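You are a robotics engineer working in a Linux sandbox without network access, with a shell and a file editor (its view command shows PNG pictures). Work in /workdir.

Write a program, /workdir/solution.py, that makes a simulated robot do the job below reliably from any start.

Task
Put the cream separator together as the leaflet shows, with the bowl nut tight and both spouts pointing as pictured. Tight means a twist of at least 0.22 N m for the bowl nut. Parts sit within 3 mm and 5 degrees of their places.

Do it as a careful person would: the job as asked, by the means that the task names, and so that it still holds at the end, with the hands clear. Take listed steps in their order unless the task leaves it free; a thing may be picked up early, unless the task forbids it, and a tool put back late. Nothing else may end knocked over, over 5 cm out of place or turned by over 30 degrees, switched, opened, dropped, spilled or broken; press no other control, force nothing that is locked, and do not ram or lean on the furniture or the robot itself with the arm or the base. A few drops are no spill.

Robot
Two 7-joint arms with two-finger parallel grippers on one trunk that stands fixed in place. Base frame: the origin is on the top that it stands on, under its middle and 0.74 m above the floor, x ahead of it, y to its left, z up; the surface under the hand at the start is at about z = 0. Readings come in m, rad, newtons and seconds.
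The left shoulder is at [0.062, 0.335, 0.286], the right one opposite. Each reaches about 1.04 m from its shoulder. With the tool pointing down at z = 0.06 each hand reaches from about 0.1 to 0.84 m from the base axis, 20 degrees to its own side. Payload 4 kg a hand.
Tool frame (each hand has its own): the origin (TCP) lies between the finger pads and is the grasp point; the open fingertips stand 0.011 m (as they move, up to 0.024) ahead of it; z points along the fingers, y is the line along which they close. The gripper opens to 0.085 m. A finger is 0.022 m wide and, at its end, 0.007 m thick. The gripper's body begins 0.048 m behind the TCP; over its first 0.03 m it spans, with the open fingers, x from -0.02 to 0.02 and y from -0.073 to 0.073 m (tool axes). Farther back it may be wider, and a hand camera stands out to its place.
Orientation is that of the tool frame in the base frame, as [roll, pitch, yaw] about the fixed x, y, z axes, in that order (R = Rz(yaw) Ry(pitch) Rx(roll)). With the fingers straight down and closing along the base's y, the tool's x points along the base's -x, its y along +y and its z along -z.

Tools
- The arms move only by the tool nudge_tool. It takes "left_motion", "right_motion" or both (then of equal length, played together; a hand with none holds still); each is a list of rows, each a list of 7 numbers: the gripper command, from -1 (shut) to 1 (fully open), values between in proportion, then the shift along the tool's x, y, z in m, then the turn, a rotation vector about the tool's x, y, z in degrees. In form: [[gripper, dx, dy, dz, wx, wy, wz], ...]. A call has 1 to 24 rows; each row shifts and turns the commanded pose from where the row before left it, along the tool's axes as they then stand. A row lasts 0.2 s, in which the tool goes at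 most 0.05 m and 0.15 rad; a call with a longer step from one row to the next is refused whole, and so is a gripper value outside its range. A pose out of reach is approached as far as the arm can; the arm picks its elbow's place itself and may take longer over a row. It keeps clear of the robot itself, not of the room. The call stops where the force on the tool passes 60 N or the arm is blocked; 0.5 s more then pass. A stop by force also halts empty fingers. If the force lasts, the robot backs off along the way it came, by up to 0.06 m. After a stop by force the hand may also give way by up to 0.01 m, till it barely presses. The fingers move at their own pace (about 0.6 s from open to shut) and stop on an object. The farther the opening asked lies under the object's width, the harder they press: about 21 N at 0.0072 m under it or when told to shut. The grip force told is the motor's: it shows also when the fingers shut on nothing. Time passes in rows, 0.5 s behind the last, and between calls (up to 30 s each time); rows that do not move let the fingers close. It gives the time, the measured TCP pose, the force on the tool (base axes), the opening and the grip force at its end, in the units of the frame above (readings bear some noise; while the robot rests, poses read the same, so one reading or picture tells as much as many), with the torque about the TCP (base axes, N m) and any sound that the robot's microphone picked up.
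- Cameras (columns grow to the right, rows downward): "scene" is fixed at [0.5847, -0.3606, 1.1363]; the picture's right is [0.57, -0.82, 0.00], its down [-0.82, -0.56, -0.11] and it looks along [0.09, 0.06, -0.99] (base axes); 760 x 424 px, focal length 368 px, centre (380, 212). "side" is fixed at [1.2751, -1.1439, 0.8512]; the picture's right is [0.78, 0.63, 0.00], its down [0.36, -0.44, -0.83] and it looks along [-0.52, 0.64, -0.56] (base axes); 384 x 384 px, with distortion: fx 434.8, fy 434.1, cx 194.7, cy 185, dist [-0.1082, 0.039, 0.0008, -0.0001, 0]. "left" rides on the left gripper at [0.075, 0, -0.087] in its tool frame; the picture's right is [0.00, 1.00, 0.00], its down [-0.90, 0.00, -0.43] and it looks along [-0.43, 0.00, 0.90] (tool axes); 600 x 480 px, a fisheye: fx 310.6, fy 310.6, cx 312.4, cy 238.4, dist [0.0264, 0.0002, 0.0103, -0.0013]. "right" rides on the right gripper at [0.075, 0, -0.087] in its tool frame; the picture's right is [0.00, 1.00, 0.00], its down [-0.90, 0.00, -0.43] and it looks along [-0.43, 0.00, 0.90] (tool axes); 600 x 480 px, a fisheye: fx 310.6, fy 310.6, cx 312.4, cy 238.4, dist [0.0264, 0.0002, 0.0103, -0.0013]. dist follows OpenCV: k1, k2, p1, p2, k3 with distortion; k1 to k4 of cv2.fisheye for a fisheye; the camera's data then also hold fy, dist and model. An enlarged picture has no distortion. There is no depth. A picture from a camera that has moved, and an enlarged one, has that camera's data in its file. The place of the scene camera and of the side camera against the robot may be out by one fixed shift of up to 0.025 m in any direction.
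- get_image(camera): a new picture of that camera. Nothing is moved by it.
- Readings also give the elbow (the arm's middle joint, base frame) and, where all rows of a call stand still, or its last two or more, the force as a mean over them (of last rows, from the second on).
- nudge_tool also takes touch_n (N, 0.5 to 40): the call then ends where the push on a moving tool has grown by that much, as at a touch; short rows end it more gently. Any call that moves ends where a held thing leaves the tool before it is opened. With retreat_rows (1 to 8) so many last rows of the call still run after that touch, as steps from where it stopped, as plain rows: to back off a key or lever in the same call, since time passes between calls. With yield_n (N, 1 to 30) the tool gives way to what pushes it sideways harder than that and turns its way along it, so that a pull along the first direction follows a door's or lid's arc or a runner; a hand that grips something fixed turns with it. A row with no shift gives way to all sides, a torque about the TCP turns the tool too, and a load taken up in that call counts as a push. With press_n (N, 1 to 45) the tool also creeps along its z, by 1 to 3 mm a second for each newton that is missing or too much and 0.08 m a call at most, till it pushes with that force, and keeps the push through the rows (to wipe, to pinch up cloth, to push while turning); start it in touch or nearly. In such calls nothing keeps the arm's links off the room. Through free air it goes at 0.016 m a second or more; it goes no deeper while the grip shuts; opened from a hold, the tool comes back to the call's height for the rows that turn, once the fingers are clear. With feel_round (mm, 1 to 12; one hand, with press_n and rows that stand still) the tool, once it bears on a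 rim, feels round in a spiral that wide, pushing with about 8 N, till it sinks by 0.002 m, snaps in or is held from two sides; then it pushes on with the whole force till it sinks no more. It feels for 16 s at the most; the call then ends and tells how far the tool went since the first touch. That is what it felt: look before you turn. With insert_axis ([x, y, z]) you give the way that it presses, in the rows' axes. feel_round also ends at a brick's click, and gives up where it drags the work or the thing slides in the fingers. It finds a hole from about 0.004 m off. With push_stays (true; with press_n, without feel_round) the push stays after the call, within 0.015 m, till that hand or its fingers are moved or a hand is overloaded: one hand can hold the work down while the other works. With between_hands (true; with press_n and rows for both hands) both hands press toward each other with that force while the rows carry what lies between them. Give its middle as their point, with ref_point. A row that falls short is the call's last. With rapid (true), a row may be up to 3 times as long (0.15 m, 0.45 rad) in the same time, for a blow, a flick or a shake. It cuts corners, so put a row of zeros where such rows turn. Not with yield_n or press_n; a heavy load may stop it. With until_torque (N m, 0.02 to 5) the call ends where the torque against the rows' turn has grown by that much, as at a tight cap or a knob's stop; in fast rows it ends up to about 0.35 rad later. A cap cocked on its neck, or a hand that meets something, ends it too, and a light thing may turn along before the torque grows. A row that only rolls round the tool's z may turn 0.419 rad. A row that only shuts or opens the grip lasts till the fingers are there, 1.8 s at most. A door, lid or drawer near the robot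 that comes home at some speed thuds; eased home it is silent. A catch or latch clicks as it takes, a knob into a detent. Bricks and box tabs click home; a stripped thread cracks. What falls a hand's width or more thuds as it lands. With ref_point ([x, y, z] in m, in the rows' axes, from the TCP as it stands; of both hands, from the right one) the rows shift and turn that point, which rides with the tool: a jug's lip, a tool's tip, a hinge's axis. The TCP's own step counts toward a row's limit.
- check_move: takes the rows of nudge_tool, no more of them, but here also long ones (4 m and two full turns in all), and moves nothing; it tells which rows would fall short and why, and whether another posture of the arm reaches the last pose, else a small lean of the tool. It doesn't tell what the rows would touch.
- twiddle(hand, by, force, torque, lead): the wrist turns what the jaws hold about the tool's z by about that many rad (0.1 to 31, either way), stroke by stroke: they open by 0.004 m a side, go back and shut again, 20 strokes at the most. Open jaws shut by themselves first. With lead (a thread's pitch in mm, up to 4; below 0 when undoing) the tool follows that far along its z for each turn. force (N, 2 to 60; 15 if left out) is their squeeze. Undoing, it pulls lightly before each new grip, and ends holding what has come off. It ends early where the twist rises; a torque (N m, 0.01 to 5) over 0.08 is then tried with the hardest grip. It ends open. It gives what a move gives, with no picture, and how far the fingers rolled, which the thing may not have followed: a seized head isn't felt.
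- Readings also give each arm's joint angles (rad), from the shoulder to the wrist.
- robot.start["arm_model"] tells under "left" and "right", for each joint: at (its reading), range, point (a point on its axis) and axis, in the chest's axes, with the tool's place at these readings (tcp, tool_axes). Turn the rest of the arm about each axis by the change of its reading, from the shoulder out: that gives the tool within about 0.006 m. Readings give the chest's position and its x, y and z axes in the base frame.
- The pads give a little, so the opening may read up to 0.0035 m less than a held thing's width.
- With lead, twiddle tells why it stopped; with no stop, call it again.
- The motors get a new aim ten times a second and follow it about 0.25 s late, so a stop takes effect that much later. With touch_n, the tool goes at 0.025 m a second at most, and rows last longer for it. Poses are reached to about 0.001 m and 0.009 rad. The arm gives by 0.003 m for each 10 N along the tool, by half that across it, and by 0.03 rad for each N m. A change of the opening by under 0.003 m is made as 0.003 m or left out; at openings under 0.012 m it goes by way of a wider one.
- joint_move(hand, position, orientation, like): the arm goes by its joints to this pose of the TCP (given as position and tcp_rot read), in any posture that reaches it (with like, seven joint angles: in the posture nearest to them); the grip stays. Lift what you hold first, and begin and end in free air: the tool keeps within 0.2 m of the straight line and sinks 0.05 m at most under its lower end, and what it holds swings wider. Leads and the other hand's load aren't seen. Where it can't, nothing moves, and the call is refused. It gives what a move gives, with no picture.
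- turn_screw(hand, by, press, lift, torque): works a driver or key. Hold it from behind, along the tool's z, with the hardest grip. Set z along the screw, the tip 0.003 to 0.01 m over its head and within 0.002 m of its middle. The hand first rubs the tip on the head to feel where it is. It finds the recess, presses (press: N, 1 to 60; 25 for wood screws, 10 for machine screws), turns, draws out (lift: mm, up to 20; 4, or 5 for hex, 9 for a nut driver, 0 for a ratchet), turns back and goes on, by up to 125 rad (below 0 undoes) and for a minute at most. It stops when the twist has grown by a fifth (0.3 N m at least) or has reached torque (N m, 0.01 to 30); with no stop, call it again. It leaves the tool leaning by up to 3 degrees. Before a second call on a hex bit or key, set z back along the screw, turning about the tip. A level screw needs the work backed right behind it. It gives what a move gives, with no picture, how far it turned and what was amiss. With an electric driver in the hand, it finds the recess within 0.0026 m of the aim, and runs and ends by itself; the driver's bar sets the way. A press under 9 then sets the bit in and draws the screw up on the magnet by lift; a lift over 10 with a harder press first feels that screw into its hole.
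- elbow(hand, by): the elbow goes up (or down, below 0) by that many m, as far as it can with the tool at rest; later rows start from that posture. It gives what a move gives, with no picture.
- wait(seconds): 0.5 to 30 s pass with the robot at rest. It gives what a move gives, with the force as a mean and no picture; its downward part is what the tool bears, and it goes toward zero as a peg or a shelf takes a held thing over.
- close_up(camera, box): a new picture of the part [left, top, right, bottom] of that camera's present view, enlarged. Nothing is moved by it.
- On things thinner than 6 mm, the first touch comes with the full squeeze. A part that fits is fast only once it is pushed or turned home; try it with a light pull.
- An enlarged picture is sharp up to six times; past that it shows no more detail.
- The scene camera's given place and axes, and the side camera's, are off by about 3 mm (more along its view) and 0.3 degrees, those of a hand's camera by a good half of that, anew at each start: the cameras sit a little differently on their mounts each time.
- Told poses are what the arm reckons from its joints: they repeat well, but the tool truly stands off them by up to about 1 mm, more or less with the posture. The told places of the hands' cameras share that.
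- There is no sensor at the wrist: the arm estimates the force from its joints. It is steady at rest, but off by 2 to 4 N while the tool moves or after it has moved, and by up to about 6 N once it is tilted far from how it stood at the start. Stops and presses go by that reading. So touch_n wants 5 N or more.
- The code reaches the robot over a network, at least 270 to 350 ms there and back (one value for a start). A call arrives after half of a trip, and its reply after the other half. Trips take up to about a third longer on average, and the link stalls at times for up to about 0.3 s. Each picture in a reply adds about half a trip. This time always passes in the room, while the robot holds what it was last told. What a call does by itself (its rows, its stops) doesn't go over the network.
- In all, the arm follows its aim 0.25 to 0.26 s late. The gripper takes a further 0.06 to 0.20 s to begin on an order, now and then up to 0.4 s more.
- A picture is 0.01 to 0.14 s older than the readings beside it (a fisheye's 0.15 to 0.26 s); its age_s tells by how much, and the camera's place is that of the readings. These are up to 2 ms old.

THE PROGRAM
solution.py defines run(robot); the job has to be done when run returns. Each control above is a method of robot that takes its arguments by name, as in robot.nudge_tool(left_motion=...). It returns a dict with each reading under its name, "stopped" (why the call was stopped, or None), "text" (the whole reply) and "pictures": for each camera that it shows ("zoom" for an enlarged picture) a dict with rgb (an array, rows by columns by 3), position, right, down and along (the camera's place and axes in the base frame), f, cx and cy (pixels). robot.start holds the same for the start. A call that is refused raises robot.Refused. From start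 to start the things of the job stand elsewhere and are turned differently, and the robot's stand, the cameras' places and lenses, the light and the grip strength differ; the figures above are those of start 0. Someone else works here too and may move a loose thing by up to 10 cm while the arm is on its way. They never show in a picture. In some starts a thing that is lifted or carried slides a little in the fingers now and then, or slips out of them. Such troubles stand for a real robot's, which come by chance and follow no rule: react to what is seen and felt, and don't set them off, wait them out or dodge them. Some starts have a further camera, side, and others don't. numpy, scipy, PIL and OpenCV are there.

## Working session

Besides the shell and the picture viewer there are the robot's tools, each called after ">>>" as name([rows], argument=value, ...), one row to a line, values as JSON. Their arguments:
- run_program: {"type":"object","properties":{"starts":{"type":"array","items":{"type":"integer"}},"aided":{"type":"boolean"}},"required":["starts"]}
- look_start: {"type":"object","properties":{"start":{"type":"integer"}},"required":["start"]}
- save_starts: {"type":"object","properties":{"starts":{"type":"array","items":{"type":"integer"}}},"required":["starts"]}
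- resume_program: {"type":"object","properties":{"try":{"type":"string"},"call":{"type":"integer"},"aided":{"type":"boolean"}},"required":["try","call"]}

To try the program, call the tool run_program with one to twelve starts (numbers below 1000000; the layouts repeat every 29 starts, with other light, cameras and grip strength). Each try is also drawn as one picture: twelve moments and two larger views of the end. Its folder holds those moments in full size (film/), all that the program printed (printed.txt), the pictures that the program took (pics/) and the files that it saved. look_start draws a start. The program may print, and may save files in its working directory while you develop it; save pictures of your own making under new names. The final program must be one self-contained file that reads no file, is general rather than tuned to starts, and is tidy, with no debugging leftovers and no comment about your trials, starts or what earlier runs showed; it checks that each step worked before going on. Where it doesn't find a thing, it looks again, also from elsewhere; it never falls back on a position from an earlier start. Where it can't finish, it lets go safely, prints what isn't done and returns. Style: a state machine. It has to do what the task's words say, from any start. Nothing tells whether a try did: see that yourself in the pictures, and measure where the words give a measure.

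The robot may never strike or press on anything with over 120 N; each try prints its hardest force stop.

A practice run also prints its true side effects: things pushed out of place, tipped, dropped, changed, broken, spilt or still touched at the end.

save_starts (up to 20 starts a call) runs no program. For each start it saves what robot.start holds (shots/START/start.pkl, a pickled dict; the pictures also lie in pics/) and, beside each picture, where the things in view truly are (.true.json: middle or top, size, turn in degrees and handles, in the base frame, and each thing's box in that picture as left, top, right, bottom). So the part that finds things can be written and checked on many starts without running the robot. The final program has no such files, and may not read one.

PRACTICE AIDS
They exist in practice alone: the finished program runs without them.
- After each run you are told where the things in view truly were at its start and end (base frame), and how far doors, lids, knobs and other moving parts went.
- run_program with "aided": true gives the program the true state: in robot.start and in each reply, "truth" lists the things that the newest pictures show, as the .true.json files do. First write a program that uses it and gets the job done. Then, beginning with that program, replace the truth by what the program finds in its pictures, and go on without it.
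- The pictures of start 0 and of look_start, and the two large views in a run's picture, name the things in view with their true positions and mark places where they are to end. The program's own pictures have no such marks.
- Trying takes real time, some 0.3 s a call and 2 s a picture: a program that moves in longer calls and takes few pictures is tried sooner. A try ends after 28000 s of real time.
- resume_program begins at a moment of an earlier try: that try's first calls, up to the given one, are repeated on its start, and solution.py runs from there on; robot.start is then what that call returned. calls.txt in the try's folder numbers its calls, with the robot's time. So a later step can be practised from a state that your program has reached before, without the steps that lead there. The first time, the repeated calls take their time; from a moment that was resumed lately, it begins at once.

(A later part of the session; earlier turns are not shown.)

```bash
cd /workdir && sed -n 326,392p src/e_job.py; cat src/c_hand.py
```

```text
            shift = at_height(pose.foot - guide.pose.foot, 0)
            for part in self.built:
                part.pose = replace(part.pose, foot=part.pose.foot + shift)
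        return moved

    # -- states

    def prepare(self):
        """Raises both hands and brings the arms into the postures that the work needs."""
        for hand in (self.right, self.left):
            hand.lift()
            if abs(hand.joints[6] - POSTURES[hand.side][6]) > 2 or self.tries[State.PREPARE] > 1:
                self.unwind(hand)
        self.left.travel(PARKS["left"])
        return State.SURVEY

    def unwind(self, hand):
        """Brings an arm back into its working posture."""
        hand.lift()
        hand.read(self.robot.joint_move(hand=hand.side, position=at_height(PARKS[hand.side][0], 0.40).tolist(),
                                        orientation=[np.pi, 0, np.pi], like=POSTURES[hand.side]))

    def survey(self):
        """Finds the stand and the parts."""
        yaw = 90 if self.tries[State.SURVEY] % 2 else 180
        found = sort_out([sighting for lookout in LOOKOUTS for sighting in self.scan(lookout, yaw)], self.wanted, [])
        if not any(part.shape is STAND for part in found):
            return State.SURVEY
        self.built = [part for part in found if part.shape is STAND]
        self.loose = [part for part in found if part.shape is not STAND]
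        self.spots = [Part(part.shape, Pose(at_height(part.pose.foot, LEVELS[1]))) for part in self.loose
                      if part.pose.foot[2] < LEVELS[1] + 5 * MM and part.shape is not PLUG]
        return State.CALIBRATE

    def calibrate(self):
        """Looks at the stand from four sides, which tells how the camera sits on the right hand."""
        self.use(self.right)
        stand, seen = self.stand, []
        for yaw, distance in ((20, 0.18), (110, 0.18), (190, 0.29), (270, 0.18)):
            view = self.look_at(stand, yaw, distance)
            pose = view.fit(STAND, [stand.pose], reach=0.01, lean=0.3)
            if pose.support > 0.4:
                seen.append((view, pose.along(STAND.height)))
        if len(seen) < 3:
            self.built = []
            return State.SURVEY
        self.right.mount += solve_mount(seen, STAND.height)
        for yaw in (270, 225, 180):
            view = self.look_at(stand, yaw, 0.2, margin=0.05)
            pose = view.fit(STAND, [stand.pose], reach=0.01, lean=0.3)
            if pose.support > 0.4:
                stand.pose = pose
                if measure_turn(view, stand):
                    return State.CHOOSE
        return State.CALIBRATE

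    def choose(self):
        """Chooses the part for the step at hand."""
        if self.index == len(STEPS):
            return State.FINISH
        if self.hand.joints[5] < 0:
            self.unwind(self.hand)
        shape = STEPS[self.index].shape
        parts = [part for part in self.loose if part.shape is shape]
        self.part = min(parts, key=lambda part: apart(part.pose.foot, self.stand.pose.foot),
                        default=Part(shape, Pose(self.stand.pose.foot)))
        return State.LOCATE if parts else State.SEARCH


# ------------------------------------------------------------------- hands

DOWN = np.diag([-1.0, 1.0, -1.0])
FULLY_OPEN = 85 * MM
PAD_WIDTH = 22 * MM
CAMERA_IN_TOOL = np.array([0.075, 0.0, -0.087])
SHOULDERS = {"right": np.array([0.062, -0.335, 0.286]), "left": np.array([0.062, 0.335, 0.286])}


def attitude(yaw, lean=0.0):
    """Tool axes with the fingers down and the camera facing yaw; lean raises the camera's gaze."""
    return turn(UP, yaw) @ DOWN @ turn([0, 1, 0], -lean)


def tip_and_yaw(axes):
    """Tool axes as a tipping of the fingers (rotation vector) and a yaw within the wrist's range."""
    tip = swing(-UP, axes[:, 2])
    return Rotation.from_matrix(tip).as_rotvec(), wrap(bearing(-(tip.T @ axes)[:, 0]) - 137) + 137


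def fingertips(width):
    """How far the fingertips stand ahead of the TCP at an opening."""
    return np.interp(width / MM, [16, 34, 49, 61, 85], [24.0, 23.0, 21.0, 18.4, 11.0]) * MM


def gripper_boxes(width):
    """The gripper at an opening as boxes in the tool's frame: six for the fingers, four for the body."""
    w, tip = width / 2 / MM, fingertips(width) / MM
    finger = [((-11, w, tip - 38), (11, w + 8, tip)),
              ((-14, w, tip - 46), (14, w + 22, tip - 34)),
              ((-18, w, tip - 62), (18, w + 33, tip - 44))]
    body = [((-20, 0, -110), (20, 62 + w / 4, tip - 68)), ((-20, -62 - w / 4, -110), (20, 0, tip - 68)),
            ((-45, -45, -340), (45, 45, -76)), ((60, -16, -110), (92, 16, -72))]
    return np.array(finger + [((a, -e, c), (d, -b, f)) for (a, b, c), (d, e, f) in finger] + body) * MM


class Interrupted(Exception):
    """A move ended early, or the hand lost what it held."""


class Hand:
    """One arm with its gripper and its camera."""

    def __init__(self, robot, side):
        self.robot, self.side = robot, side
        self.mount = np.zeros(6)
        self.opening = FULLY_OPEN
        self.hold = None    # the width of what the fingers hold
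        self.read(robot.start)
        self.lens = robot.start["pictures"][side]
        self.lens_axes = self.axes.T @ np.array([self.lens[k] for k in ("right", "down", "along")]).T

    def read(self, reply):
        """Takes over the readings of a reply; gives the reason if the call was stopped."""
        self.place = np.array(reply[f"{self.side}_position"], float)
        self.axes = Rotation.from_euler("xyz", reply[f"{self.side}_tcp_rot"]).as_matrix()
        self.width = reply[f"{self.side}_width"]
        self.joints = np.array(reply[f"{self.side}_joint angles"], float)
        stop = reply.get("stopped") or ""
        if self.hold and ("left the tool" in stop or self.width < max(self.hold - 4 * MM, self.hold / 2)):
            self.hold = None
            raise Interrupted("the part left the fingers")
        return stop

    @property
    def yaw(self):
        return tip_and_yaw(self.axes)[1]

    @property
    def lowest(self):
        """The height of the fingertips."""
        return self.place[2] + self.axes[2, 2] * fingertips(self.width)

    def reaches(self, place, axes):
        return np.linalg.norm(place - 0.31 * axes[:, 2] - SHOULDERS[self.side]) < 0.71

    def is_at(self, place, axes, within, degrees):
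        twist = np.degrees(Rotation.from_matrix(self.axes.T @ axes).magnitude())
        return np.linalg.norm(place - self.place) < within and twist < degrees

    def row(self, shift=(0, 0, 0), rotation=(0, 0, 0)):
        return [2 * self.opening / FULLY_OPEN - 1, *map(float, shift), *map(float, rotation)]

    def play(self, rows, **options):
        return self.read(self.robot.nudge_tool(**{f"{self.side}_motion": rows}, **options))

    def way(self, stops, pace):
        """Poses (place, axes) that lead from the present one through the stops, up to pace metres apart."""
        poses = [(self.place, self.axes)]
        for goal, goal_axes in stops:
            start, (tip, yaw), (goal_tip, goal_yaw) = poses[-1][0], tip_and_yaw(poses[-1][1]), tip_and_yaw(goal_axes)
            angle = np.hypot(np.radians(goal_yaw - yaw), np.linalg.norm(goal_tip - tip))
            count = int(max(np.linalg.norm(goal - start) / pace, angle / 0.13)) + 1
            for share in np.arange(1, count + 1) / count:
                tipping = Rotation.from_rotvec(tip + share * (goal_tip - tip)).as_matrix()
                poses.append((start + share * (goal - start), tipping @ attitude(yaw + share * (goal_yaw - yaw))))
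        return poses

    def follow(self, poses, **options):
        """Moves along poses; gives the reason if it didn't get to their end."""
        for first in range(0, len(poses) - 1, 24):
            leg = poses[first:first + 25]
            rows = [self.row((goal - place) @ axes, Rotation.from_matrix(axes.T @ goal_axes).as_rotvec(degrees=True))
                    for (place, axes), (goal, goal_axes) in zip(leg, leg[1:])]
            stop = self.play(rows, **options)
            if stop or not self.is_at(*leg[-1], 10 * MM, 6):
                return stop or "out of reach"
        return ""

    def travel(self, *stops, pace=0.04):
        """Moves through free air."""
        stop = self.follow(self.way([*stops, stops[-1]], pace))
        if stop:
            raise Interrupted(stop)

    def lift(self):
        """Goes straight up, well above all things, as far as it gets."""
        if self.place[2] < 0.37:
            self.follow(self.way([(at_height(self.place, 0.38), self.axes)], 0.04))

    def settle(self, place, axes, within):
        """Corrects the pose until the readings are there."""
        for _ in range(3):
            if not self.is_at(place, axes, within, 1.0):
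                self.travel((place, axes), pace=0.02)

    def feel(self, place, pace=4.5 * MM, force=6.0):
        """Moves to a place unless it touches something; tells whether it did."""
        return bool(self.follow(self.way([(place, self.axes)], pace), touch_n=force))

    def grip(self, opening):
        self.opening, self.hold = float(min(opening, FULLY_OPEN)), None
        self.play([self.row()])

    def stance(self, target, axes, distance, slant=15.0):
        """The place from which the camera sees the target at a distance, slant degrees off the tool's z."""
        return target - axes @ (CAMERA_IN_TOOL + distance * turn([0, 1, 0], -slant) @ UP)

    def view(self, centre, radius):
        """An enlarged picture of what lies within the radius of a point."""
        place, axes = self.place, self.axes
        right, down, along = (axes @ self.lens_axes).T
        camera = Camera({**self.lens, "position": place + axes @ CAMERA_IN_TOOL,
                         "right": right, "down": down, "along": along}, self.mount)
        uv = camera.pixels(centre + radius * np.vstack([camera.axes.T[:2], -camera.axes.T[:2]]))
        side = int(np.clip(np.ptp(uv, axis=0).max(), 90, camera.size.min()))
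        corner = np.clip((uv.min(0) + uv.max(0) - side) / 2, 0, camera.size - side).astype(int)
        reply = self.robot.close_up(camera=self.side, box=[*corner.tolist(), *(corner + side).tolist()])
        fingers = gripper_boxes(self.width)[:6] + np.array([-1.5 * MM, 1.5 * MM])[:, None]
        return View(reply["pictures"]["zoom"], self.mount,
                    lambda points, eye: in_boxes((points - place) @ axes, (eye - place) @ axes, fingers))
```

```bash
cd /workdir && cat src/a_vision.py
```

```text
"""Assembles the cream separator in the leaflet's order.

Every part is a body of revolution. It is found and measured by fitting its
circular edges to pictures of the hand cameras: where it lies, how it sits in
the fingers, and how it sits on the stand afterwards. Lengths are in metres,
except in the drawings of the parts, which are in millimetres.
"""
from collections import Counter
from copy import copy
from dataclasses import dataclass, field, replace
from enum import Enum, auto
from itertools import product

import cv2
import numpy as np
from scipy import fft, ndimage
from scipy.spatial.transform import Rotation

cv2.setNumThreads(1)

MM = 1e-3
UP = np.array([0.0, 0.0, 1.0])


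# ---------------------------------------------------------------- geometry

def unit(v):
    return v / np.linalg.norm(v, axis=-1, keepdims=True)


def wrap(angle, period=360.0):
    return (angle + period / 2) % period - period / 2


def heading(degrees):
    return np.array([np.cos(np.radians(degrees)), np.sin(np.radians(degrees)), 0.0])


def bearing(v):
    return float(np.degrees(np.arctan2(v[1], v[0])))


def turn(axis, degrees):
    return Rotation.from_rotvec(np.radians(degrees) * np.asarray(axis, float)).as_matrix()


def swing(a, b):
    """The smallest rotation that takes direction a to direction b."""
    axis = np.cross(a, b)
    size = np.linalg.norm(axis)
    if size < 1e-9:
        return np.eye(3) if a @ b > 0 else turn([1, 0, 0], 180)
    return Rotation.from_rotvec(axis / size * np.arctan2(size, a @ b)).as_matrix()


def at_height(p, z):
    return np.array([p[0], p[1], z])


def apart(a, b):
    """Distance of two points as seen from above."""
    return float(np.hypot(a[0] - b[0], a[1] - b[1]))


def circle(radius, z, count):
    t = np.linspace(0, 2 * np.pi, count, endpoint=False)
    return np.stack([radius * np.cos(t), radius * np.sin(t), np.full_like(t, z)], 1)


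@dataclass
class Pose:
    """Where a round part is: the middle of its foot, and its axis."""
    foot: np.ndarray
    axis: np.ndarray = field(default_factory=UP.copy)
    support: float = 0.0

    @property
    def tilt(self):
        return float(np.degrees(np.arccos(np.clip(self.axis[2], -1, 1))))

    def along(self, height):
        return self.foot + self.axis * height

    def tipped(self, pivot, most, step):
        """Poses that are tipped from this one about a point, to all sides, by up to most degrees."""
        frame = swing(UP, self.axis)
        axes = [frame @ point for angle in np.radians(np.arange(0, most + 1, step))
                for point in circle(np.sin(angle), np.cos(angle), int(360 / step * np.sin(angle)) or 1)]
        return [Pose(pivot + swing(self.axis, axis) @ (self.foot - pivot), axis) for axis in axes]


class Shape:
    """Drawing of a round part: its cross-section, its circular edges (radius,
    height), its straight walls (radius, from, to) and patches of its colour."""
    CELL = 0.25 * MM

    def __init__(self, section, rings, walls=(), colour=None, patches=()):
        self.section = np.array(section, float) * MM
        self.rings = np.array(rings, float).reshape(-1, 2) * MM
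        self.walls = np.array(walls, float).reshape(-1, 3) * MM
        self.patches = np.array(patches, float).reshape(-1, 2) * MM
        self.colour = colour
        self.radius, self.height = self.section.max(0)
        margin = 4
        mirrored = np.round(self.section / self.CELL).astype(np.int32) + margin
        mirrored[self.section[:, 0] == 0, 0] = 0
        solid = np.zeros(mirrored.max(0)[::-1] + margin, np.uint8)
        cv2.fillPoly(solid, [mirrored], 1)
        self.solid = cv2.erode(solid, np.ones((5, 5), np.uint8))[margin:, margin:] > 0

    def hides(self, points, eye):
        """Which points the part's own body hides from the eye, all in the part's frame."""
        reach = np.arange(1.2 * MM, np.hypot(2 * self.radius, self.height), 0.6 * MM)
        q = points[:, None] + unit(eye - points)[:, None] * reach[None, :, None]
        rows, cols = self.solid.shape
        row = np.round(q[..., 2] / self.CELL).astype(int)
        col = np.minimum(np.round(np.hypot(q[..., 0], q[..., 1]) / self.CELL).astype(int), cols - 1)
        inside = (row >= 0) & (row < rows)
        return (self.solid[np.clip(row, 0, rows - 1), col] & inside).any(1)

    def outline(self, eye):
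        """Points on the edges that the eye sees, with their directions, in the part's frame."""
        points, tangents = [], []
        for radius, z in self.rings:
            points.append(circle(radius, z, int(28 + 1100 * radius)))
            tangents.append(np.cross(UP, points[-1]) / radius)
        off = np.hypot(eye[0], eye[1])
        for radius, low, high in self.walls:
            if off > 1.3 * radius:
                z = np.linspace(low, high, int(4 + (high - low) / (4 * MM)))
                for side in (-1, 1):
                    t = np.arctan2(eye[1], eye[0]) + side * np.arccos(radius / off)
                    points.append(np.stack([np.full_like(z, radius * np.cos(t)),
                                            np.full_like(z, radius * np.sin(t)), z], 1))
                    tangents.append(np.tile(UP, (len(z), 1)))
        points, tangents = np.concatenate(points), np.concatenate(tangents)
        seen = ~self.hides(points, eye)
        return points[seen], tangents[seen]


def in_boxes(points, eye, boxes):
    """Which points have one of the boxes (low corner, high corner) between them and the eye."""
    hit = np.zeros(len(points), bool)
    ray = points - eye
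    ray = np.where(np.abs(ray) < 1e-9, 1e-9, ray)
    for low, high in boxes:
        a, b = (low - eye) / ray, (high - eye) / ray
        enter, leave = np.minimum(a, b).max(1), np.maximum(a, b).min(1)
        hit |= (enter < leave) & (enter < 1) & (leave > 0)
    return hit


# ------------------------------------------------------------------ vision

def sample(image, uv):
    grid = uv.reshape(-1, uv.shape[-2], 2).astype(np.float32)
    values = cv2.remap(image, grid, None, cv2.INTER_LINEAR, borderMode=cv2.BORDER_CONSTANT)
    return values.reshape(*uv.shape[:-1], -1)


def gradients(rgb, blur):
    soft = cv2.GaussianBlur(np.sqrt(rgb.astype(np.float32) + 8), (0, 0), blur)
    return cv2.Sobel(soft, -1, 1, 0) / 8, cv2.Sobel(soft, -1, 0, 1) / 8


def grain(gx, gy, contrast):
    """Direction of the edge at each pixel as a doubled angle, at most 1 in size."""
    xx, yy, xy = (gx * gx).sum(-1), (gy * gy).sum(-1), (gx * gy).sum(-1)
    return ((xx - yy + 2j * xy) / (xx + yy + contrast ** 2)).astype(np.complex64)


class Camera:
    """Projection of a picture, with the camera's place corrected by its measured mount."""

    def __init__(self, picture, mount):
        told = Rotation.from_matrix(np.array([picture[k] for k in ("right", "down", "along")]).T)
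        self.eye = np.asarray(picture["position"]) + told.apply(mount[:3])
        self.axes = (told * Rotation.from_rotvec(mount[3:])).as_matrix()
        self.focus = np.array([picture["f"], picture.get("fy", picture["f"])])
        self.centre = np.array([picture["cx"], picture["cy"]])
        self.fisheye = picture["dist"] if picture.get("model") == "fisheye" else None
        self.size = np.array(picture["rgb"].shape[1::-1])

    def pixels(self, points):
        q = (points - self.eye) @ self.axes
        if self.fisheye is None:
            return self.centre + self.focus * q[..., :2] / np.maximum(q[..., 2:], 1e-3)
        off = np.linalg.norm(q[..., :2], axis=-1, keepdims=True) + 1e-12
        angle = np.arctan2(off, q[..., 2:])
        bent = angle * (1 + sum(k * angle ** (2 * i + 2) for i, k in enumerate(self.fisheye)))
        return self.centre + self.focus * q[..., :2] / off * bent

    def shows(self, points, margin=4):
        uv = self.pixels(points)
        return ((uv > margin) & (uv < self.size - 1 - margin)).all(-1)


class View(Camera):
    """An enlarged picture in which parts are searched and measured."""

    def __init__(self, picture, mount, blocked=None):
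        super().__init__(picture, mount)
        self.blocked = blocked or (lambda points, eye: np.zeros(len(points), bool))
        self.develop(picture["rgb"])

    def develop(self, rgb):
        self.rgb, self.size = rgb, np.array(rgb.shape[1::-1])
        self.gx, self.gy = gradients(rgb, 1.0)
        half = cv2.resize(rgb, None, fx=0.5, fy=0.5, interpolation=cv2.INTER_AREA)
        self.coarse = ndimage.gaussian_filter(grain(*gradients(half, 0.7), 0.22), 0.8)

    def reduced(self, factor):
        """The same view with fewer pixels."""
        view = copy(self)
        view.focus, view.centre = self.focus * factor, (self.centre + 0.5) * factor - 0.5
        view.develop(cv2.resize(self.rgb, None, fx=factor, fy=factor, interpolation=cv2.INTER_AREA))
        return view

    def scale(self, point):
        """Pixels to the metre at a point."""
        return self.focus[0] / max((point - self.eye) @ self.axes[:, 2], 0.02)

    def edges_of(self, shape, pose, behind=()):
        """The part's edge points and directions that should show in the picture."""
        frame = swing(UP, pose.axis)
        points, tangents = shape.outline((self.eye - pose.foot) @ frame)
        points, tangents = pose.foot + points @ frame.T, tangents @ frame.T
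        seen = self.clear(points, behind)
        return points[seen], tangents[seen]

    def clear(self, points, behind=()):
        seen = self.shows(points) & ~self.blocked(points, self.eye)
        for shape, pose in behind:
            frame = swing(UP, pose.axis)
            local, eye = (points - pose.foot) @ frame, (self.eye - pose.foot) @ frame
            sight = unit(eye - local)
            skip = np.maximum(-local[:, 2:], 0) / np.maximum(sight[:, 2:], 0.2)
            seen &= ~shape.hides(local + sight * skip, eye)
        return seen

    def normals(self, points, tangents):
        uv = self.pixels(points)
        along = unit(self.pixels(points + 0.1 * MM * tangents) - uv + 1e-12)
        return uv, along[:, ::-1] * [1, -1]

    def nearest_edges(self, uv, normal, window):
        """Signed distance from each pixel along its normal to the likeliest edge; nan if none."""
        steps = np.arange(-window - 1, window + 1.01, 0.5)
        line = uv[:, None] + steps[None, :, None] * normal[:, None]
        gx, gy = sample(self.gx, line), sample(self.gy, line)
        nx, ny = normal[:, None, :1], normal[:, None, 1:]
        across = np.linalg.norm(gx * nx + gy * ny, axis=-1)
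        clean = (across - 2 * np.linalg.norm(gy * nx - gx * ny, axis=-1))[:, 1:-1]
        peak = (across[:, 1:-1] >= across[:, :-2]) & (across[:, 1:-1] > across[:, 2:]) & (clean > 0.07)
        merit = np.where(peak, np.tanh(clean / 0.3) * np.exp(-1.2 * (steps[1:-1] / window) ** 2), 0)
        row, best = np.arange(len(uv)), merit.argmax(1) + 1
        a, b, c = across[row, best - 1], across[row, best], across[row, best + 1]
        offset = steps[best] + 0.25 * (a - c) / np.minimum(a - 2 * b + c, -1e-9)
        return np.where(merit.max(1) > 0, offset, np.nan)

    def support(self, points, tangents):
        """Share of the points that lie on an edge of the picture."""
        if len(points) < 12:
            return 0.0
        slack = float(np.clip(0.2 * MM * self.scale(points.mean(0)), 0.9, 2.0))
        return float(np.mean(np.abs(self.nearest_edges(*self.normals(points, tangents), 2.5)) < slack))

    def slide(self, shape, pose, reach, behind):
        """Shifts a pose across the line of sight to where its edges match best."""
        points, tangents = self.edges_of(shape, pose, behind)
        if len(points) < 20:
            return -1.0, pose
        uv, normal = self.normals(points, tangents)
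        scale = self.scale(points.mean(0))
        span = int(reach * scale / 2) + 1
        padded = np.pad(self.coarse, span + 1)
        total = np.zeros((2 * span + 1,) * 2, np.complex64)
        wanted = ((normal[:, 0] - 1j * normal[:, 1]) ** 2).astype(np.complex64)
        for (u, v), direction in zip(np.round((uv - 0.5) / 2).astype(int) + 1, wanted):
            total += padded[v:v + 2 * span + 1, u:u + 2 * span + 1] * direction
        v, u = np.unravel_index(total.real.argmax(), total.shape)
        shift = self.axes[:, :2] @ (np.array([u, v]) - span) * 2 / scale
        return total.real[v, u] / (len(uv) + 20), replace(pose, foot=pose.foot + shift)

    def refine(self, shape, pose, prior, slack, lean, behind, pinch):
        """Gauss-Newton fit of a pose to the nearest edges. The prior holds the height to within slack (m) and the
        axis to within lean (degrees). A point at which the wall is pinched can only slide along the wall."""
        foot, axis = pose.foot.copy(), pose.axis.copy()
        for window in (7, 5, 4, 3, 2.5, 2.5):
            points, tangents = self.edges_of(shape, Pose(foot, axis), behind)
            if len(points) < 20:
                return Pose(foot, axis)
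            uv, normal = self.normals(points, tangents)
            offset = self.nearest_edges(uv, normal, window)
            found = np.isfinite(offset)
            if found.sum() < 12:
                return Pose(foot, axis)
            points, uv, normal, offset = points[found], uv[found], normal[found], offset[found]
            pivots = swing(UP, axis)[:, :2].T
            motions = [*np.eye(3)] + [np.cross(pivot, points - foot) for pivot in pivots]
            slope = np.stack([((self.pixels(points + 1e-5 * m) - uv) * normal).sum(1) / 1e-5 for m in motions], 1)
            stiff = np.diag([1 / 0.02, 1 / 0.02, 1 / slack] + [1 / np.radians(lean)] * 2) ** 2
            pull = stiff @ [0, 0, prior.foot[2] - foot[2], *(pivots @ np.cross(axis, prior.axis))]
            if pinch is not None:
                arm = swing(prior.axis, axis) @ (pinch - prior.foot)
                across = np.array([axis, unit(arm)]) / (0.07 * MM)
                tie = across @ np.c_[np.eye(3), np.cross(pivots, arm).T]
                stiff, pull = stiff + tie.T @ tie, pull + tie.T @ across @ (pinch - foot - arm)
            step = np.zeros(5)
            for _ in range(4):
                weight = 0.3 / (1 + ((offset - slope @ step) / (0.25 * window)) ** 2)
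                step = np.linalg.solve(slope.T @ (slope * weight[:, None]) + stiff, slope.T @ (weight * offset) + pull)
            foot = foot + step[:3]
            axis = Rotation.from_rotvec(step[3:] @ pivots).apply(axis)
        pose = Pose(foot, axis)
        return replace(pose, support=self.support(*self.edges_of(shape, pose, behind)))

    def fit(self, shape, guesses, reach=5 * MM, depth=5 * MM, slack=5 * MM, lean=1.0, behind=(), pinch=None):
        """The best pose within reach (across the sight) and depth (along it) of any guess."""
        tried = []
        for guess in guesses:
            middle = guess.along(shape.rings[:, 1].mean())
            distance = np.linalg.norm(middle - self.eye)
            pitch = 3.0 * distance / (shape.rings[:, 0].max() * self.scale(middle))
            for k in range(-int(depth / pitch + 0.5), int(depth / pitch + 0.5) + 1):
                moved = replace(guess, foot=guess.foot + k * pitch * unit(middle - self.eye))
                tried.append((*self.slide(shape, moved, reach, behind), guess))
        tried.sort(key=lambda t: -t[0])
        poses = [self.refine(shape, pose, guess, slack, lean, behind, pinch) for _, pose, guess in tried[:3]]
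        return max(poses, key=lambda pose: pose.support)

    def fit_tipped(self, shape, pose, pivot, reach, depth, most=32, behind=(), pinch=None):
        """The best pose of a part that may be tipped about a point. It is first sought in a picture
        that is coarse enough for the steps between the guesses."""
        rough = self.reduced(min(80 / (shape.radius * self.scale(pose.foot)), 1.0))
        guess = rough.fit(shape, pose.tipped(pivot, most, 8), reach, depth, 0.02, 10.0, behind, pinch)
        return self.refine(shape, guess, guess, 0.02, 10.0, behind, pinch)

    def best_turn(self, lines, pose, angles, behind=()):
        """Of the angles about the pose's axis, the one at which the lines (pairs of
        points in the part's frame, or a function of the eye that gives them) show
        best as edges, and the share of them that does."""
        merits = []
        for angle in angles:
            points, tangents = self.lines_at(lines, pose, angle, behind)
            if len(points) < 12:
                merits.append(0.0)
                continue
            offset = self.nearest_edges(*self.normals(points, tangents), 4.0)
            merits.append(np.nansum(np.exp(-(offset / 2.5) ** 2)) / (len(points) + 10))
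        return float(angles[int(np.argmax(merits))]), float(max(merits))

    def lines_at(self, lines, pose, angle, behind=()):
        frame = swing(UP, pose.axis) @ turn(UP, angle)
        if callable(lines):
            lines = lines((self.eye - pose.foot) @ frame)
        lines = pose.foot + lines @ frame.T
        share = np.linspace(0, 1, 14)[None, :, None]
        points = (lines[:, :1] * (1 - share) + lines[:, 1:] * share).reshape(-1, 3)
        tangents = np.repeat(unit(lines[:, 1] - lines[:, 0]), share.size, 0)
        seen = self.clear(points, behind)
        return points[seen], tangents[seen]

    def tint(self, shape, pose):
        """Median colour of the part's patches: red to green, blue to green, and brightness (logs)."""
        local = np.concatenate([circle(radius, z, 36) for radius, z in shape.patches])
        frame = swing(UP, pose.axis)
        points = pose.foot + local @ frame.T
        points = points[~shape.hides(local, (self.eye - pose.foot) @ frame) & self.clear(points)]
        if len(points) < 5:
            return None
        return log_colour(sample(self.rgb, self.pixels(points)))


class Plan:
    """The edges of a picture laid out on the table's plane, one cell to the millimetre."""

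    def __init__(self, view):
        self.view = view
        corners = np.array([[0, 0], [1, 0], [0, 1], [1, 1]]) * view.size
        rays = np.c_[(corners - view.centre) / view.focus, np.ones(4)] @ view.axes.T
        ground = (view.eye + rays * view.eye[2] / np.maximum(-rays[:, 2:], 0.5))[:, :2]
        self.origin = ground.min(0)
        nx, ny = np.ceil((ground.max(0) - self.origin) / MM).astype(int)
        self.cells = np.dstack(np.meshgrid(np.arange(nx), np.arange(ny))).astype(np.float32)
        grid = np.dstack([self.origin + self.cells * MM, np.zeros((ny, nx))])
        soft = cv2.GaussianBlur(view.rgb, (0, 0), max(0.4 * MM * view.scale(grid[ny // 2, nx // 2]), 0.3))
        edges = grain(*gradients(sample(soft, view.pixels(grid)), 0.6), 0.3) * view.shows(grid, 6)
        self.spectrum = fft.fft2(edges, [fft.next_fast_len(n + 110) for n in (ny, nx)])

    def circles(self, radius):
        """How well a circle of this radius shows around each cell."""
        span = np.arange(-int(radius / MM) - 3, int(radius / MM) + 4)
        spoke = span[None] + 1j * span[:, None]
        band = np.exp(-((np.abs(spoke) - radius / MM) / 0.9) ** 2)
        kernel = np.zeros_like(self.spectrum)
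        kernel[np.ix_(span, span)] = band * np.conj(spoke) ** 2 / (np.abs(spoke) ** 2 + 1e-6) / band.sum()
        rows, cols = self.cells.shape[:2]
        return fft.ifft2(self.spectrum * fft.fft2(kernel)).real[:rows, :cols].copy()

    def search(self, shape, levels, count):
        """The likeliest places of an upright part, each as its poses at one or more of the levels."""
        eye, peaks = self.view.eye, []
        under_eye = ((eye[:2] - self.origin) / MM).astype(np.float32)
        for level in levels:
            total, weights = 0.0, 0.0
            for radius, z in shape.rings:
                weight = np.sqrt(radius) * np.mean(~shape.hides(circle(radius, z, 12), np.array([0.06, 0, 0.3])))
                grown = float(eye[2] / (eye[2] - level - z))
                seen_at = under_eye + (self.cells - under_eye) * grown
                total = total + float(weight) * sample(self.circles(radius * grown), seen_at)[..., 0]
                weights += float(weight)
            total /= weights
            for v, u in np.argwhere((total == cv2.dilate(total, np.ones((15, 15)))) & (total > 0.1)):
                peaks.append((total[v, u], Pose(at_height(self.origin + self.cells[v, u] * MM, level))))
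        places = []
        for _, pose in sorted(peaks, key=lambda peak: -peak[0]):
            same = [place for place in places if apart(place[0].foot, pose.foot) < 10 * MM]
            if same:
                same[0].append(pose)
            elif len(places) < count:
                places.append([pose])
        return places


def log_colour(rgb):
    r, g, b = np.log(rgb.reshape(-1, 3).astype(float) + 6).T
    return np.array([np.median(r - g), np.median(b - g), np.median(g)])


def solve_mount(sightings, height):
    """The camera's shift and turn on its mount that makes sightings (view, point) of one
    point agree. The point is known to be at a height."""
    slopes, misses = [], []
    for view, point in sightings:
        sight = unit(point - view.eye)
        weight = (np.eye(3) - 0.7 * np.outer(sight, sight)) / (0.2 * MM)
        swung = np.cross(view.axes.T, point - view.eye).T
        slopes.append(weight @ np.c_[view.axes, swung, -np.eye(3)])
        misses.append(-weight @ point)
    prior = np.diag([1 / (2 * MM)] * 3 + [1 / 0.003] * 3 + [0, 0, 1 / (0.5 * MM)])
    slope, miss = np.vstack([*slopes, prior]), np.concatenate([*misses, prior[:, 8] * height])
    return np.linalg.lstsq(slope, miss, rcond=None)[0][:6]
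```

```bash
cd /workdir && cat x/debug.py x/slip.py dev.py build.py ev.sh; ls; ls runs | tail -30
```

```text
import os, pickle, sys, time, traceback
np.set_printoptions(precision=1, suppress=True, linewidth=250)
_log = open('log.txt', 'w'); _JOB = []; _N = [0]; _CALLS = [0]; _LAST = [{}]
def note(*a):
    s = ' '.join('%.2f' % x if isinstance(x, float) else str(x) for x in a)
    _log.write('[%d] %s\n' % (_CALLS[0], s)); _log.flush()
def _name(shape): return next(n for n, s in globals().items() if s is shape)
_fit = View.fit
def _spy(view, shape, guesses, *a, **k):
    return _report(view, shape, guesses, _fit(view, shape, guesses, *a, **k), sys._getframe(1).f_code.co_name, a, k)
_ft = View.fit_tipped
def _spy2(view, shape, pose, pivot, reach, depth, most=32, behind=(), pinch=None):
    got = _ft(view, shape, pose, pivot, reach, depth, most, behind, pinch)
    return _report(view, shape, [pose], got, sys._getframe(1).f_code.co_name, (pivot, reach, depth, most), dict(behind=behind, pinch=pinch))
View.fit_tipped = _spy2
def _report(view, shape, guesses, pose, who, a, k):
    if who not in ('sightings', 'fit_tipped', '_spy2') and (who != 'fallen_sightings' or pose.support > 0.5):
        note('  fit', who, _name(shape), 'd', (pose.foot - guesses[0].foot) * 1e3, 'at', pose.foot * 1e3, 'tilt %.1f' % pose.tilt, pose.support)
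        os.makedirs('ov', exist_ok=True)
        im = view.rgb[..., ::-1].copy()
        pts, tg = view.edges_of(shape, pose, k.get('behind', ()))
        if len(pts) > 2:
            uv, n = view.normals(pts, tg); off = view.nearest_edges(uv, n, 2.5)
            for (u, v), o in zip(uv, off):
                cv2.circle(im, (int(u * 8), int(v * 8)), 12, (0, 255, 0) if abs(o) < 1.8 else (0, 0, 255), -1, cv2.LINE_AA, 3)
        name = 'ov/%03d_%s_%d' % (_CALLS[0], who, _JOB[0].index)
        while os.path.exists(name + '.jpg'): name += 'b'
        cv2.imwrite(name + '.jpg', im)
        pic = {**view.source, 'rgb': cv2.imencode('.jpg', view.rgb, [1, 97])[1]}
        h = _JOB[0].hand
        pickle.dump(dict(pic=pic, mount=view.mount, shape=_name(shape), guesses=[(g.foot, g.axis) for g in guesses], pose=(pose.foot, pose.axis), support=pose.support,
                         hand=(h.place, h.axes, h.width), args=a[:4], kw={a: b for a, b in k.items() if a != 'behind'},
                         behind=[(_name(sh), p.foot, p.axis) for sh, p in k.get('behind', ())]), open(name + '.pkl', 'wb'))
    return pose
View.fit = _spy
_mt = measure_turn
def measure_turn(view, part, **k):
    ok = _mt(view, part, **k)
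    if sys._getframe(1).f_code.co_name != 'sightings': note('  turn', _name(part.shape), ok, float(part.turn))
    return ok
_vinit = View.__init__
def _vi(self, picture, mount, *a, **k):
    _vinit(self, picture, mount, *a, **k); self.source, self.mount = picture, mount.copy()
View.__init__ = _vi
class _Robot:
    def __init__(s, r): s._r = r; s.start = r.start; s.Refused = r.Refused
    def __getattr__(s, n):
        f = getattr(s._r, n)
        def g(**k):
            _CALLS[0] += 1
            try: r = f(**k)
            except s.Refused as e:
                note('  REFUSED', n, str(e)[:300]); raise
            t = r.get('text', '')
            if 'right_position' in r: _LAST[0] = r
            stop = str(r.get('stopped') or '')
            if 'changed by as much' in stop: note('  touch', np.array(r['right_position']) * 1e3, np.array(r['right_ft_force']))
            elif stop: note('  STOP', n, stop[:200])
            if n == 'twiddle': note('  twiddle', t[t.find('fingers rolled'):][:300].replace('\n', ' | '), np.array(r['right_position']) * 1e3)
            elif 'feel_round' in k or 'press_n' in k: note('  press', {a: b for a, b in k.items() if 'motion' not in a}, np.array(r['right_position']) * 1e3, r['right_tcp_rot'], r['right_ft_force'], ' | '.join(l for l in t.split('\n') if not l.startswith(('left_', 'right_', 'chest', 'time')))[:400])
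            else:
                for w in ('thud', 'click', 'crack', 'sound', 'short by'):
                    if w in t:
                        i = t.index(w); note('  TEXT', n, t[max(0, i - 100):i + 60].replace('\n', ' ')); break
            return r
        return g
def _trace(name):
    f = getattr(Assembly, name)
    def g(self):
        _JOB[:] = [self]
        i = self.index
        try: nxt = f(self)
        except Interrupted as e:
            note('%s(%d) INTERRUPTED' % (name, i), str(e)[:120], self.hand.place * 1e3, 'w %.1f' % (self.hand.width * 1e3), self.hand.joints); raise
        more = []
        if name == 'locate' and self.grasp: more = [self.grasp.hand.side, self.grasp.yaw, self.grasp.side, float(self.grasp.final_yaw)]
        if name == 'pick': more = ['w %.1f' % (self.hand.width * 1e3)]
        if name == 'insert' and self.held: more = [(self.held_pose().foot - self.on_axis(self.step.seat)) * 1e3, 'w %.1f' % (self.hand.width * 1e3)]
        if name in ('pick', 'release'): more += [np.round(np.degrees(self.hand.joints)).astype(int)]
        if name == 'calibrate': more = [self.right.mount * 1e3]
        if name in ('survey', 'search'): more = ['%s %d,%d,%d' % (_name(p.shape), *p.pose.foot * 1e3) for p in self.loose]
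        note('%s(%d) -> %s t=%.0f' % (name, i, nxt.name, _LAST[0].get('time', 0)), *more)
        return nxt
    setattr(Assembly, name, g)
for _s in State:
    if _s is not State.END: _trace(_s.name.lower())
def run(robot):
    Assembly(_Robot(robot)).run()
import random
_SL = dict(left=None, done=set(), rng=None)
_pk = Assembly.pick
def _pick(self):
    if self.index not in _SL['done']:
        _SL['done'].add(self.index)
        if _SL['rng'].random() < _SL['p'].get(self.index, 0.3): _SL['left'] = _SL['rng'].randint(3, 17)
    return _pk(self)
Assembly.pick = _pick
_al = Assembly.align
def _align(self):
    _SL['left'] = None
    return _al(self)
Assembly.align = _align
_pl = Hand.play
def _play(self, rows, **k):
    if self.hold and _SL['left'] is not None and not k:
        if len(rows) < _SL['left']:
            _SL['left'] -= len(rows)
        else:
            n, _SL['left'] = _SL['left'], None
            rows = [list(r) for r in rows[:n + 1]]
            self.opening = min(self.width + 0.006, 0.085)
            for r in rows[-2:]: r[0] = 2 * self.opening / 0.085 - 1
            self.hold = None
            _pl(self, rows)
            note('experiment: dropped', _name(_JOB[0].part.shape), self.side, _JOB[0].held_pose().foot * 1e3)
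            raise Interrupted('dropped on purpose')
    return _pl(self, rows, **k)
Hand.play = _play
def run(robot):
    _SL['rng'] = random.Random(int(abs(robot.start['left_position'][0] * 1e4) + abs(robot.start['right_position'][1] * 1e4)) + int(robot.start['pictures']['scene']['rgb'].sum()))
    _SL['p'] = {0: .25, 1: .25, 2: .3, **{i: .2 for i in range(3, 9)}, 9: .4, 10: .4, 11: .4, 12: .5, 13: .5, 14: .5, 15: .5, 16: .6, 17: .8}
    Assembly(_Robot(robot)).run()
import numpy as np, cv2, pickle, glob
np.set_printoptions(precision=2, suppress=True, linewidth=200)
def load():
    import types,sys
    m=types.ModuleType('sol'); sys.modules['sol']=m
    exec(compile(''.join(open(f).read() for f in sorted(glob.glob('/workdir/src/[a-y]_*.py'))),'sol','exec'),m.__dict__)
    return m
def overlay(S,view,items,k=1):
    im=cv2.resize(view.rgb[...,::-1],None,fx=k,fy=k,interpolation=cv2.INTER_CUBIC).copy()
    for it in items:
        pts,tg=view.edges_of(*it) if isinstance(it[0],S.Shape) else it
        if len(pts)<3: continue
        uv,n=view.normals(pts,tg); off=view.nearest_edges(uv,n,2.5)
        for (u,v),o in zip(uv,off):
            cv2.circle(im,(int(((u+.5)*k-.5)*8),int(((v+.5)*k-.5)*8)),12,(0,255,0) if abs(o)<1.5 else (0,0,255),-1,cv2.LINE_AA,3)
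    return im
def rec(S,f):
    """a saved fit -> (view, pose, behind, record)"""
    r=pickle.load(open(f,'rb')); pic={**r['pic'],'rgb':cv2.imdecode(r['pic']['rgb'],1)}
    place,axes,w=r['hand']; boxes=S.gripper_boxes(w)[:6]+np.array([-1.5e-3,1.5e-3])[:,None]
    v=S.View(pic,r['mount'],lambda p,e:S.in_boxes((p-place)@axes,(e-place)@axes,boxes))
    return v,S.Pose(*r['pose'],r['support']),[(getattr(S,n),S.Pose(f,a)) for n,f,a in r['behind']],r
import sys,glob,base64
src=''.join(open(f).read() for f in sorted(glob.glob('/workdir/src/[a-y]_*.py')))
for f in sys.argv[1:]:
    if '/snap/' in f: src+='\nSNAP = %r\n'%base64.b64encode(open(f,'rb').read())
    else: src+='\n\n'+open(f).read()
compile(src,'solution.py','exec')
open('/workdir/solution.py','w').write(src)
print(len(src.splitlines()),'lines')
#!/bin/bash
# events of a batch: ev.sh 028 [starts]
b=$1; shift; for d in $( [ $# -gt 0 ] && for s in "$@"; do echo runs/${b}_start$s; done || ls -d runs/${b}_start*); do echo "== $d $(tail -1 $d/printed.txt | cut -c1-50)"; grep -E "experiment|press \{|INTERR|STOP nudge|STOP joint|STOP elbow|REFUSED|TEXT|-> SEARCH|search\(|approach.*-> LOCATE|pick.*-> LOCATE|verify.*-> (LOCATE|SEARCH|NUDGE)|insert.*-> (CARRY|SET)|align.*-> SET|locate.*-> LOCATE|GIVE_UP" $d/log.txt | cut -c1-${W:-150}; done
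build.py
dev.py
e1.py
e2.py
e3.py
e4.py
ed.py
endv.py
ev.sh
geo1.py
geo2.py
geo3.py
geo4.py
lg.sh
lib0.py
mock.py
mont.py
mounts.pkl
mountsL.pkl
pics
runs
shots
show.py
solution.py
src
src_027
src_028
src_030
src_031
src_old
st.py
start0
t1.py
t10.py
t11.py
t12.py
t13.py
t14.py
t15.py
t16.py
t17.py
t18.py
t19.py
t2.py
t20.py
t21.py
t22.py
t23.py
t24.py
t25.py
t26.py
t27.py
t3.py
t4.py
t5.py
t6.py
t7.py
t8.py
t9.py
tune.py
v
vis0.py
x
xy1.pkl
029_start37
029_start38
029_start39
029_start40
030_start29
030_start30
030_start31
030_start33
030_start34
030_start35
031_start41
031_start42
031_start43
031_start44
031_start45
031_start46
031_start47
031_start48
031_start49
031_start50
031_start51
031_start52
032_start0
032_start1
032_start2
032_start3
032_start4
032_start5
032_start6
032_start7
```

View /workdir/start0/pics/000_scene.png

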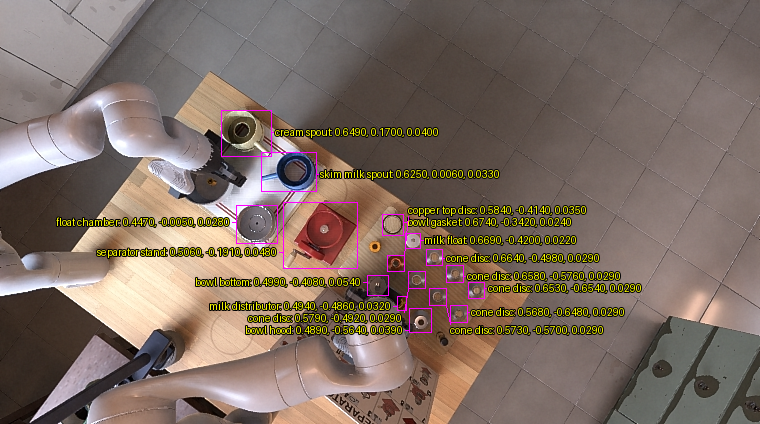

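```bash
cd /workdir && grep -h "survey(0)" runs/032_start[0-5]/log.txt | cut -c1-520; grep -h -B1 -A3 "experiment: dropped \(PLUG\|NUT\|COPPER\|FLOAT\|DISTRIB\)" runs/032_start*/log.txt | cut -c1-160 | head -70
```

```text
[19] survey(0) -> CALIBRATE t=88 DISC 572,-570,22 DISC 578,-491,22 TANK 472,180,2 DISC 663,-497,22 DISC 567,-647,22 DISC 652,-653,22 DISC 657,-575,22 DISTRIBUTOR 494,-485,9 BOTTOM 499,-408,10 COPPER 583,-414,22 NUT 590,-333,0 FLOAT 667,-420,10 HOOD 488,-564,9 CREAM 651,193,7 PLUG 480,-641,0 GASKET 673,-342,22 CHAMBER 447,-5,7 SKIM 643,-12,2
[19] survey(0) -> CALIBRATE t=89 TANK 446,157,10 DISC 559,-485,22 COPPER 564,-407,22 DISC 639,-568,22 DISC 644,-490,22 DISC 554,-563,22 DISTRIBUTOR 474,-480,10 DISC 550,-640,22 DISC 634,-645,22 CREAM 623,191,11 GASKET 653,-334,22 PLUG 465,-635,9 BOTTOM 479,-402,10 NUT 568,-329,9 HOOD 469,-557,9 SKIM 638,-13,11 CHAMBER 439,-25,0 FLOAT 648,-412,9
[18] survey(0) -> CALIBRATE t=87 DISC 589,-479,22 DISC 591,-557,22 DISTRIBUTOR 504,-482,9 TANK 455,158,7 DISC 678,-633,22 DISC 675,-555,22 DISC 673,-476,22 DISC 593,-636,22 HOOD 506,-561,9 COPPER 586,-401,22 PLUG 508,-638,9 GASKET 667,-320,21 BOTTOM 501,-404,9 FLOAT 670,-398,9 NUT 583,-322,9 CREAM 632,187,8 CHAMBER 444,-22,0 SKIM 642,-17,8
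[19] survey(0) -> CALIBRATE t=93 TANK 472,171,9 DISC 579,-488,22 DISTRIBUTOR 494,-488,9 DISC 663,-488,22 DISC 663,-567,22 DISC 578,-567,22 DISC 663,-644,22 DISC 578,-645,22 COPPER 579,-411,22 PLUG 493,-644,9 GASKET 663,-332,21 BOTTOM 494,-411,9 NUT 578,-333,9 HOOD 494,-567,9 CHAMBER 453,-10,0 FLOAT 663,-411,9 CREAM 652,191,10 SKIM 649,-14,10
[18] survey(0) -> CALIBRATE t=91 DISC 589,-490,22 DISTRIBUTOR 505,-486,9 TANK 474,162,9 DISC 673,-495,22 DISC 582,-646,22 DISC 666,-650,22 DISC 670,-572,22 HOOD 500,-565,9 DISC 585,-568,22 COPPER 593,-413,22 GASKET 682,-338,22 BOTTOM 508,-409,9 PLUG 496,-642,9 CREAM 652,183,10 CHAMBER 457,-22,9 SKIM 651,-22,10 NUT 596,-335,9 FLOAT 677,-416,9
[18] survey(0) -> CALIBRATE t=97 TANK 467,167,8 DISC 581,-488,23 DISTRIBUTOR 495,-491,11 DISC 582,-567,23 DISC 668,-567,23 PLUG 494,-647,9 DISC 667,-646,23 BOTTOM 495,-412,12 DISC 581,-647,23 DISC 667,-491,23 NUT 582,-330,0 GASKET 666,-335,23 CREAM 646,187,10 COPPER 581,-412,23 HOOD 495,-568,11 FLOAT 667,-412,10 CHAMBER 447,-18,9 SKIM 644,-18,9
[244] pick(9) -> CARRY t=557 w 28.7 [-5 43  8 86 -7 52 15]
[245] experiment: dropped COPPER right [ 575.  -353.8   88.2]
[245] carry(9) INTERRUPTED dropped on purpose [ 574.9 -353.9  125.8] w 34.8 [ 0.1  0.7  0.2  1.5 -0.1  1.   0.2]
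[247] recover(9) -> SEARCH t=561
[249]   fit fallen_sightings COPPER d [ 5.3 14.1  3.6] at [ 580.3 -389.7   23.6] tilt 36.5 0.80
--
[469] pick(17) -> CARRY t=1201 w 22.1 [-33  40   5  83  -4  57  39]
[470] experiment: dropped PLUG right [ 509.  -536.2   89.8]
[470] carry(17) INTERRUPTED dropped on purpose [ 508.  -536.2  176. ] w 28.3 [-0.4  0.5  0.1  1.6 -0.1  1.   0.5]
[472] recover(17) -> SEARCH t=1206
[490] search(17) -> VERIFY t=1235
--
[83] pick(2) -> CARRY t=242 w 21.8 [-18  37   4 101  -4  42 -21]
[84] experiment: dropped DISTRIBUTOR right [ 503.4 -425.5   83.6]
[84] carry(2) INTERRUPTED dropped on purpose [ 503.3 -425.5  124.2] w 27.5 [-0.2  0.5  0.1  1.8 -0.1  0.8 -0.5]
[86] recover(2) -> SEARCH t=247
[88]   fit fallen_sightings DISTRIBUTOR d [  1.7  31.3 -10.1] at [ 505.2 -444.3    9.9] tilt 1.4 0.68
--
[413] pick(15) -> CARRY t=1108 w 11.5 [-6 53  5 65 -4 62 10]
[414] experiment: dropped FLOAT right [ 646.1 -377.3   70.5]
[414] carry(15) INTERRUPTED dropped on purpose [ 646.3 -377.3  108.1] w 17.3 [-0.   0.8  0.1  1.2 -0.1  1.1  0.1]
[416] recover(15) -> SEARCH t=1112
[418]   fit fallen_sightings FLOAT d [12.2 -7.1 -7.2] at [ 658.3 -384.4   12.8] tilt 4.5 0.78
--
[478]   TEXT nudge_tool on: [0.0001, 0.0001, 0.2858] chest axes: [[1.0, 0.0, 0.0], [0.0, 1.0, 0.0], [0.0, 0.0, 1.0]] heard: thud
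[478] experiment: dropped PLUG right [ 499.7 -601.7   69.9]
[478] carry(17) INTERRUPTED dropped on purpose [ 499.4 -601.5  156.1] w 28.5 [-0.4  0.6  0.2  1.5 -0.1  1.   0.7]
[480] recover(17) -> SEARCH t=1237
[482] search(17) -> CHOOSE t=1239 PLUG 500,-642,22
--
[382] approach(15) -> PICK t=1028
[384] experiment: dropped FLOAT right [ 674.6 -420.6   39.8]
[384] pick(15) INTERRUPTED dropped on purpose [ 675.5 -420.5   76.9] w 17.3 [-0.1  0.9  0.1  1.1 -0.1  1.1  0.2]
[386] recover(15) -> SEARCH t=1035
[388]   fit fallen_sightings FLOAT d [47.9  0.6 -7.8] at [ 672.5 -420.1   12.2] tilt 3.3 0.90
--
[449] pick(17) -> CARRY t=1154 w 22.1 [-32  41   8  82  -6  58  41]
[450] experiment: dropped PLUG right [ 496.8 -647.4   69. ]
[450] carry(17) INTERRUPTED dropped on purpose [ 497.  -647.4  154.9] w 28.5 [-0.6  0.7  0.1  1.4 -0.1  1.1  0.7]
[452] recover(17) -> SEARCH t=1159
[454] search(17) -> CHOOSE t=1162 PLUG 495,-646,0
--
[268]   TEXT nudge_tool tion: [0.0, -0.0001, 0.2857] chest axes: [[1.0, 0.0, 0.0], [0.0, 1.0, 0.0], [0.0, 0.0, 1.0]] heard: thud
[268] experiment: dropped NUT right [ 554.3 -252.4  180.6]
[268] carry(11) INTERRUPTED dropped on purpose [ 554.2 -252.5  207. ] w 39.6 [ 0.1  0.5 -0.1  1.5  0.   1.1 -0.2]
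[270] recover(11) -> SEARCH t=617
[272]   fit fallen_sightings NUT d [ 15.8  18.6 -11. ] at [ 570.1 -283.8    9. ] tilt 25.0 0.71
```

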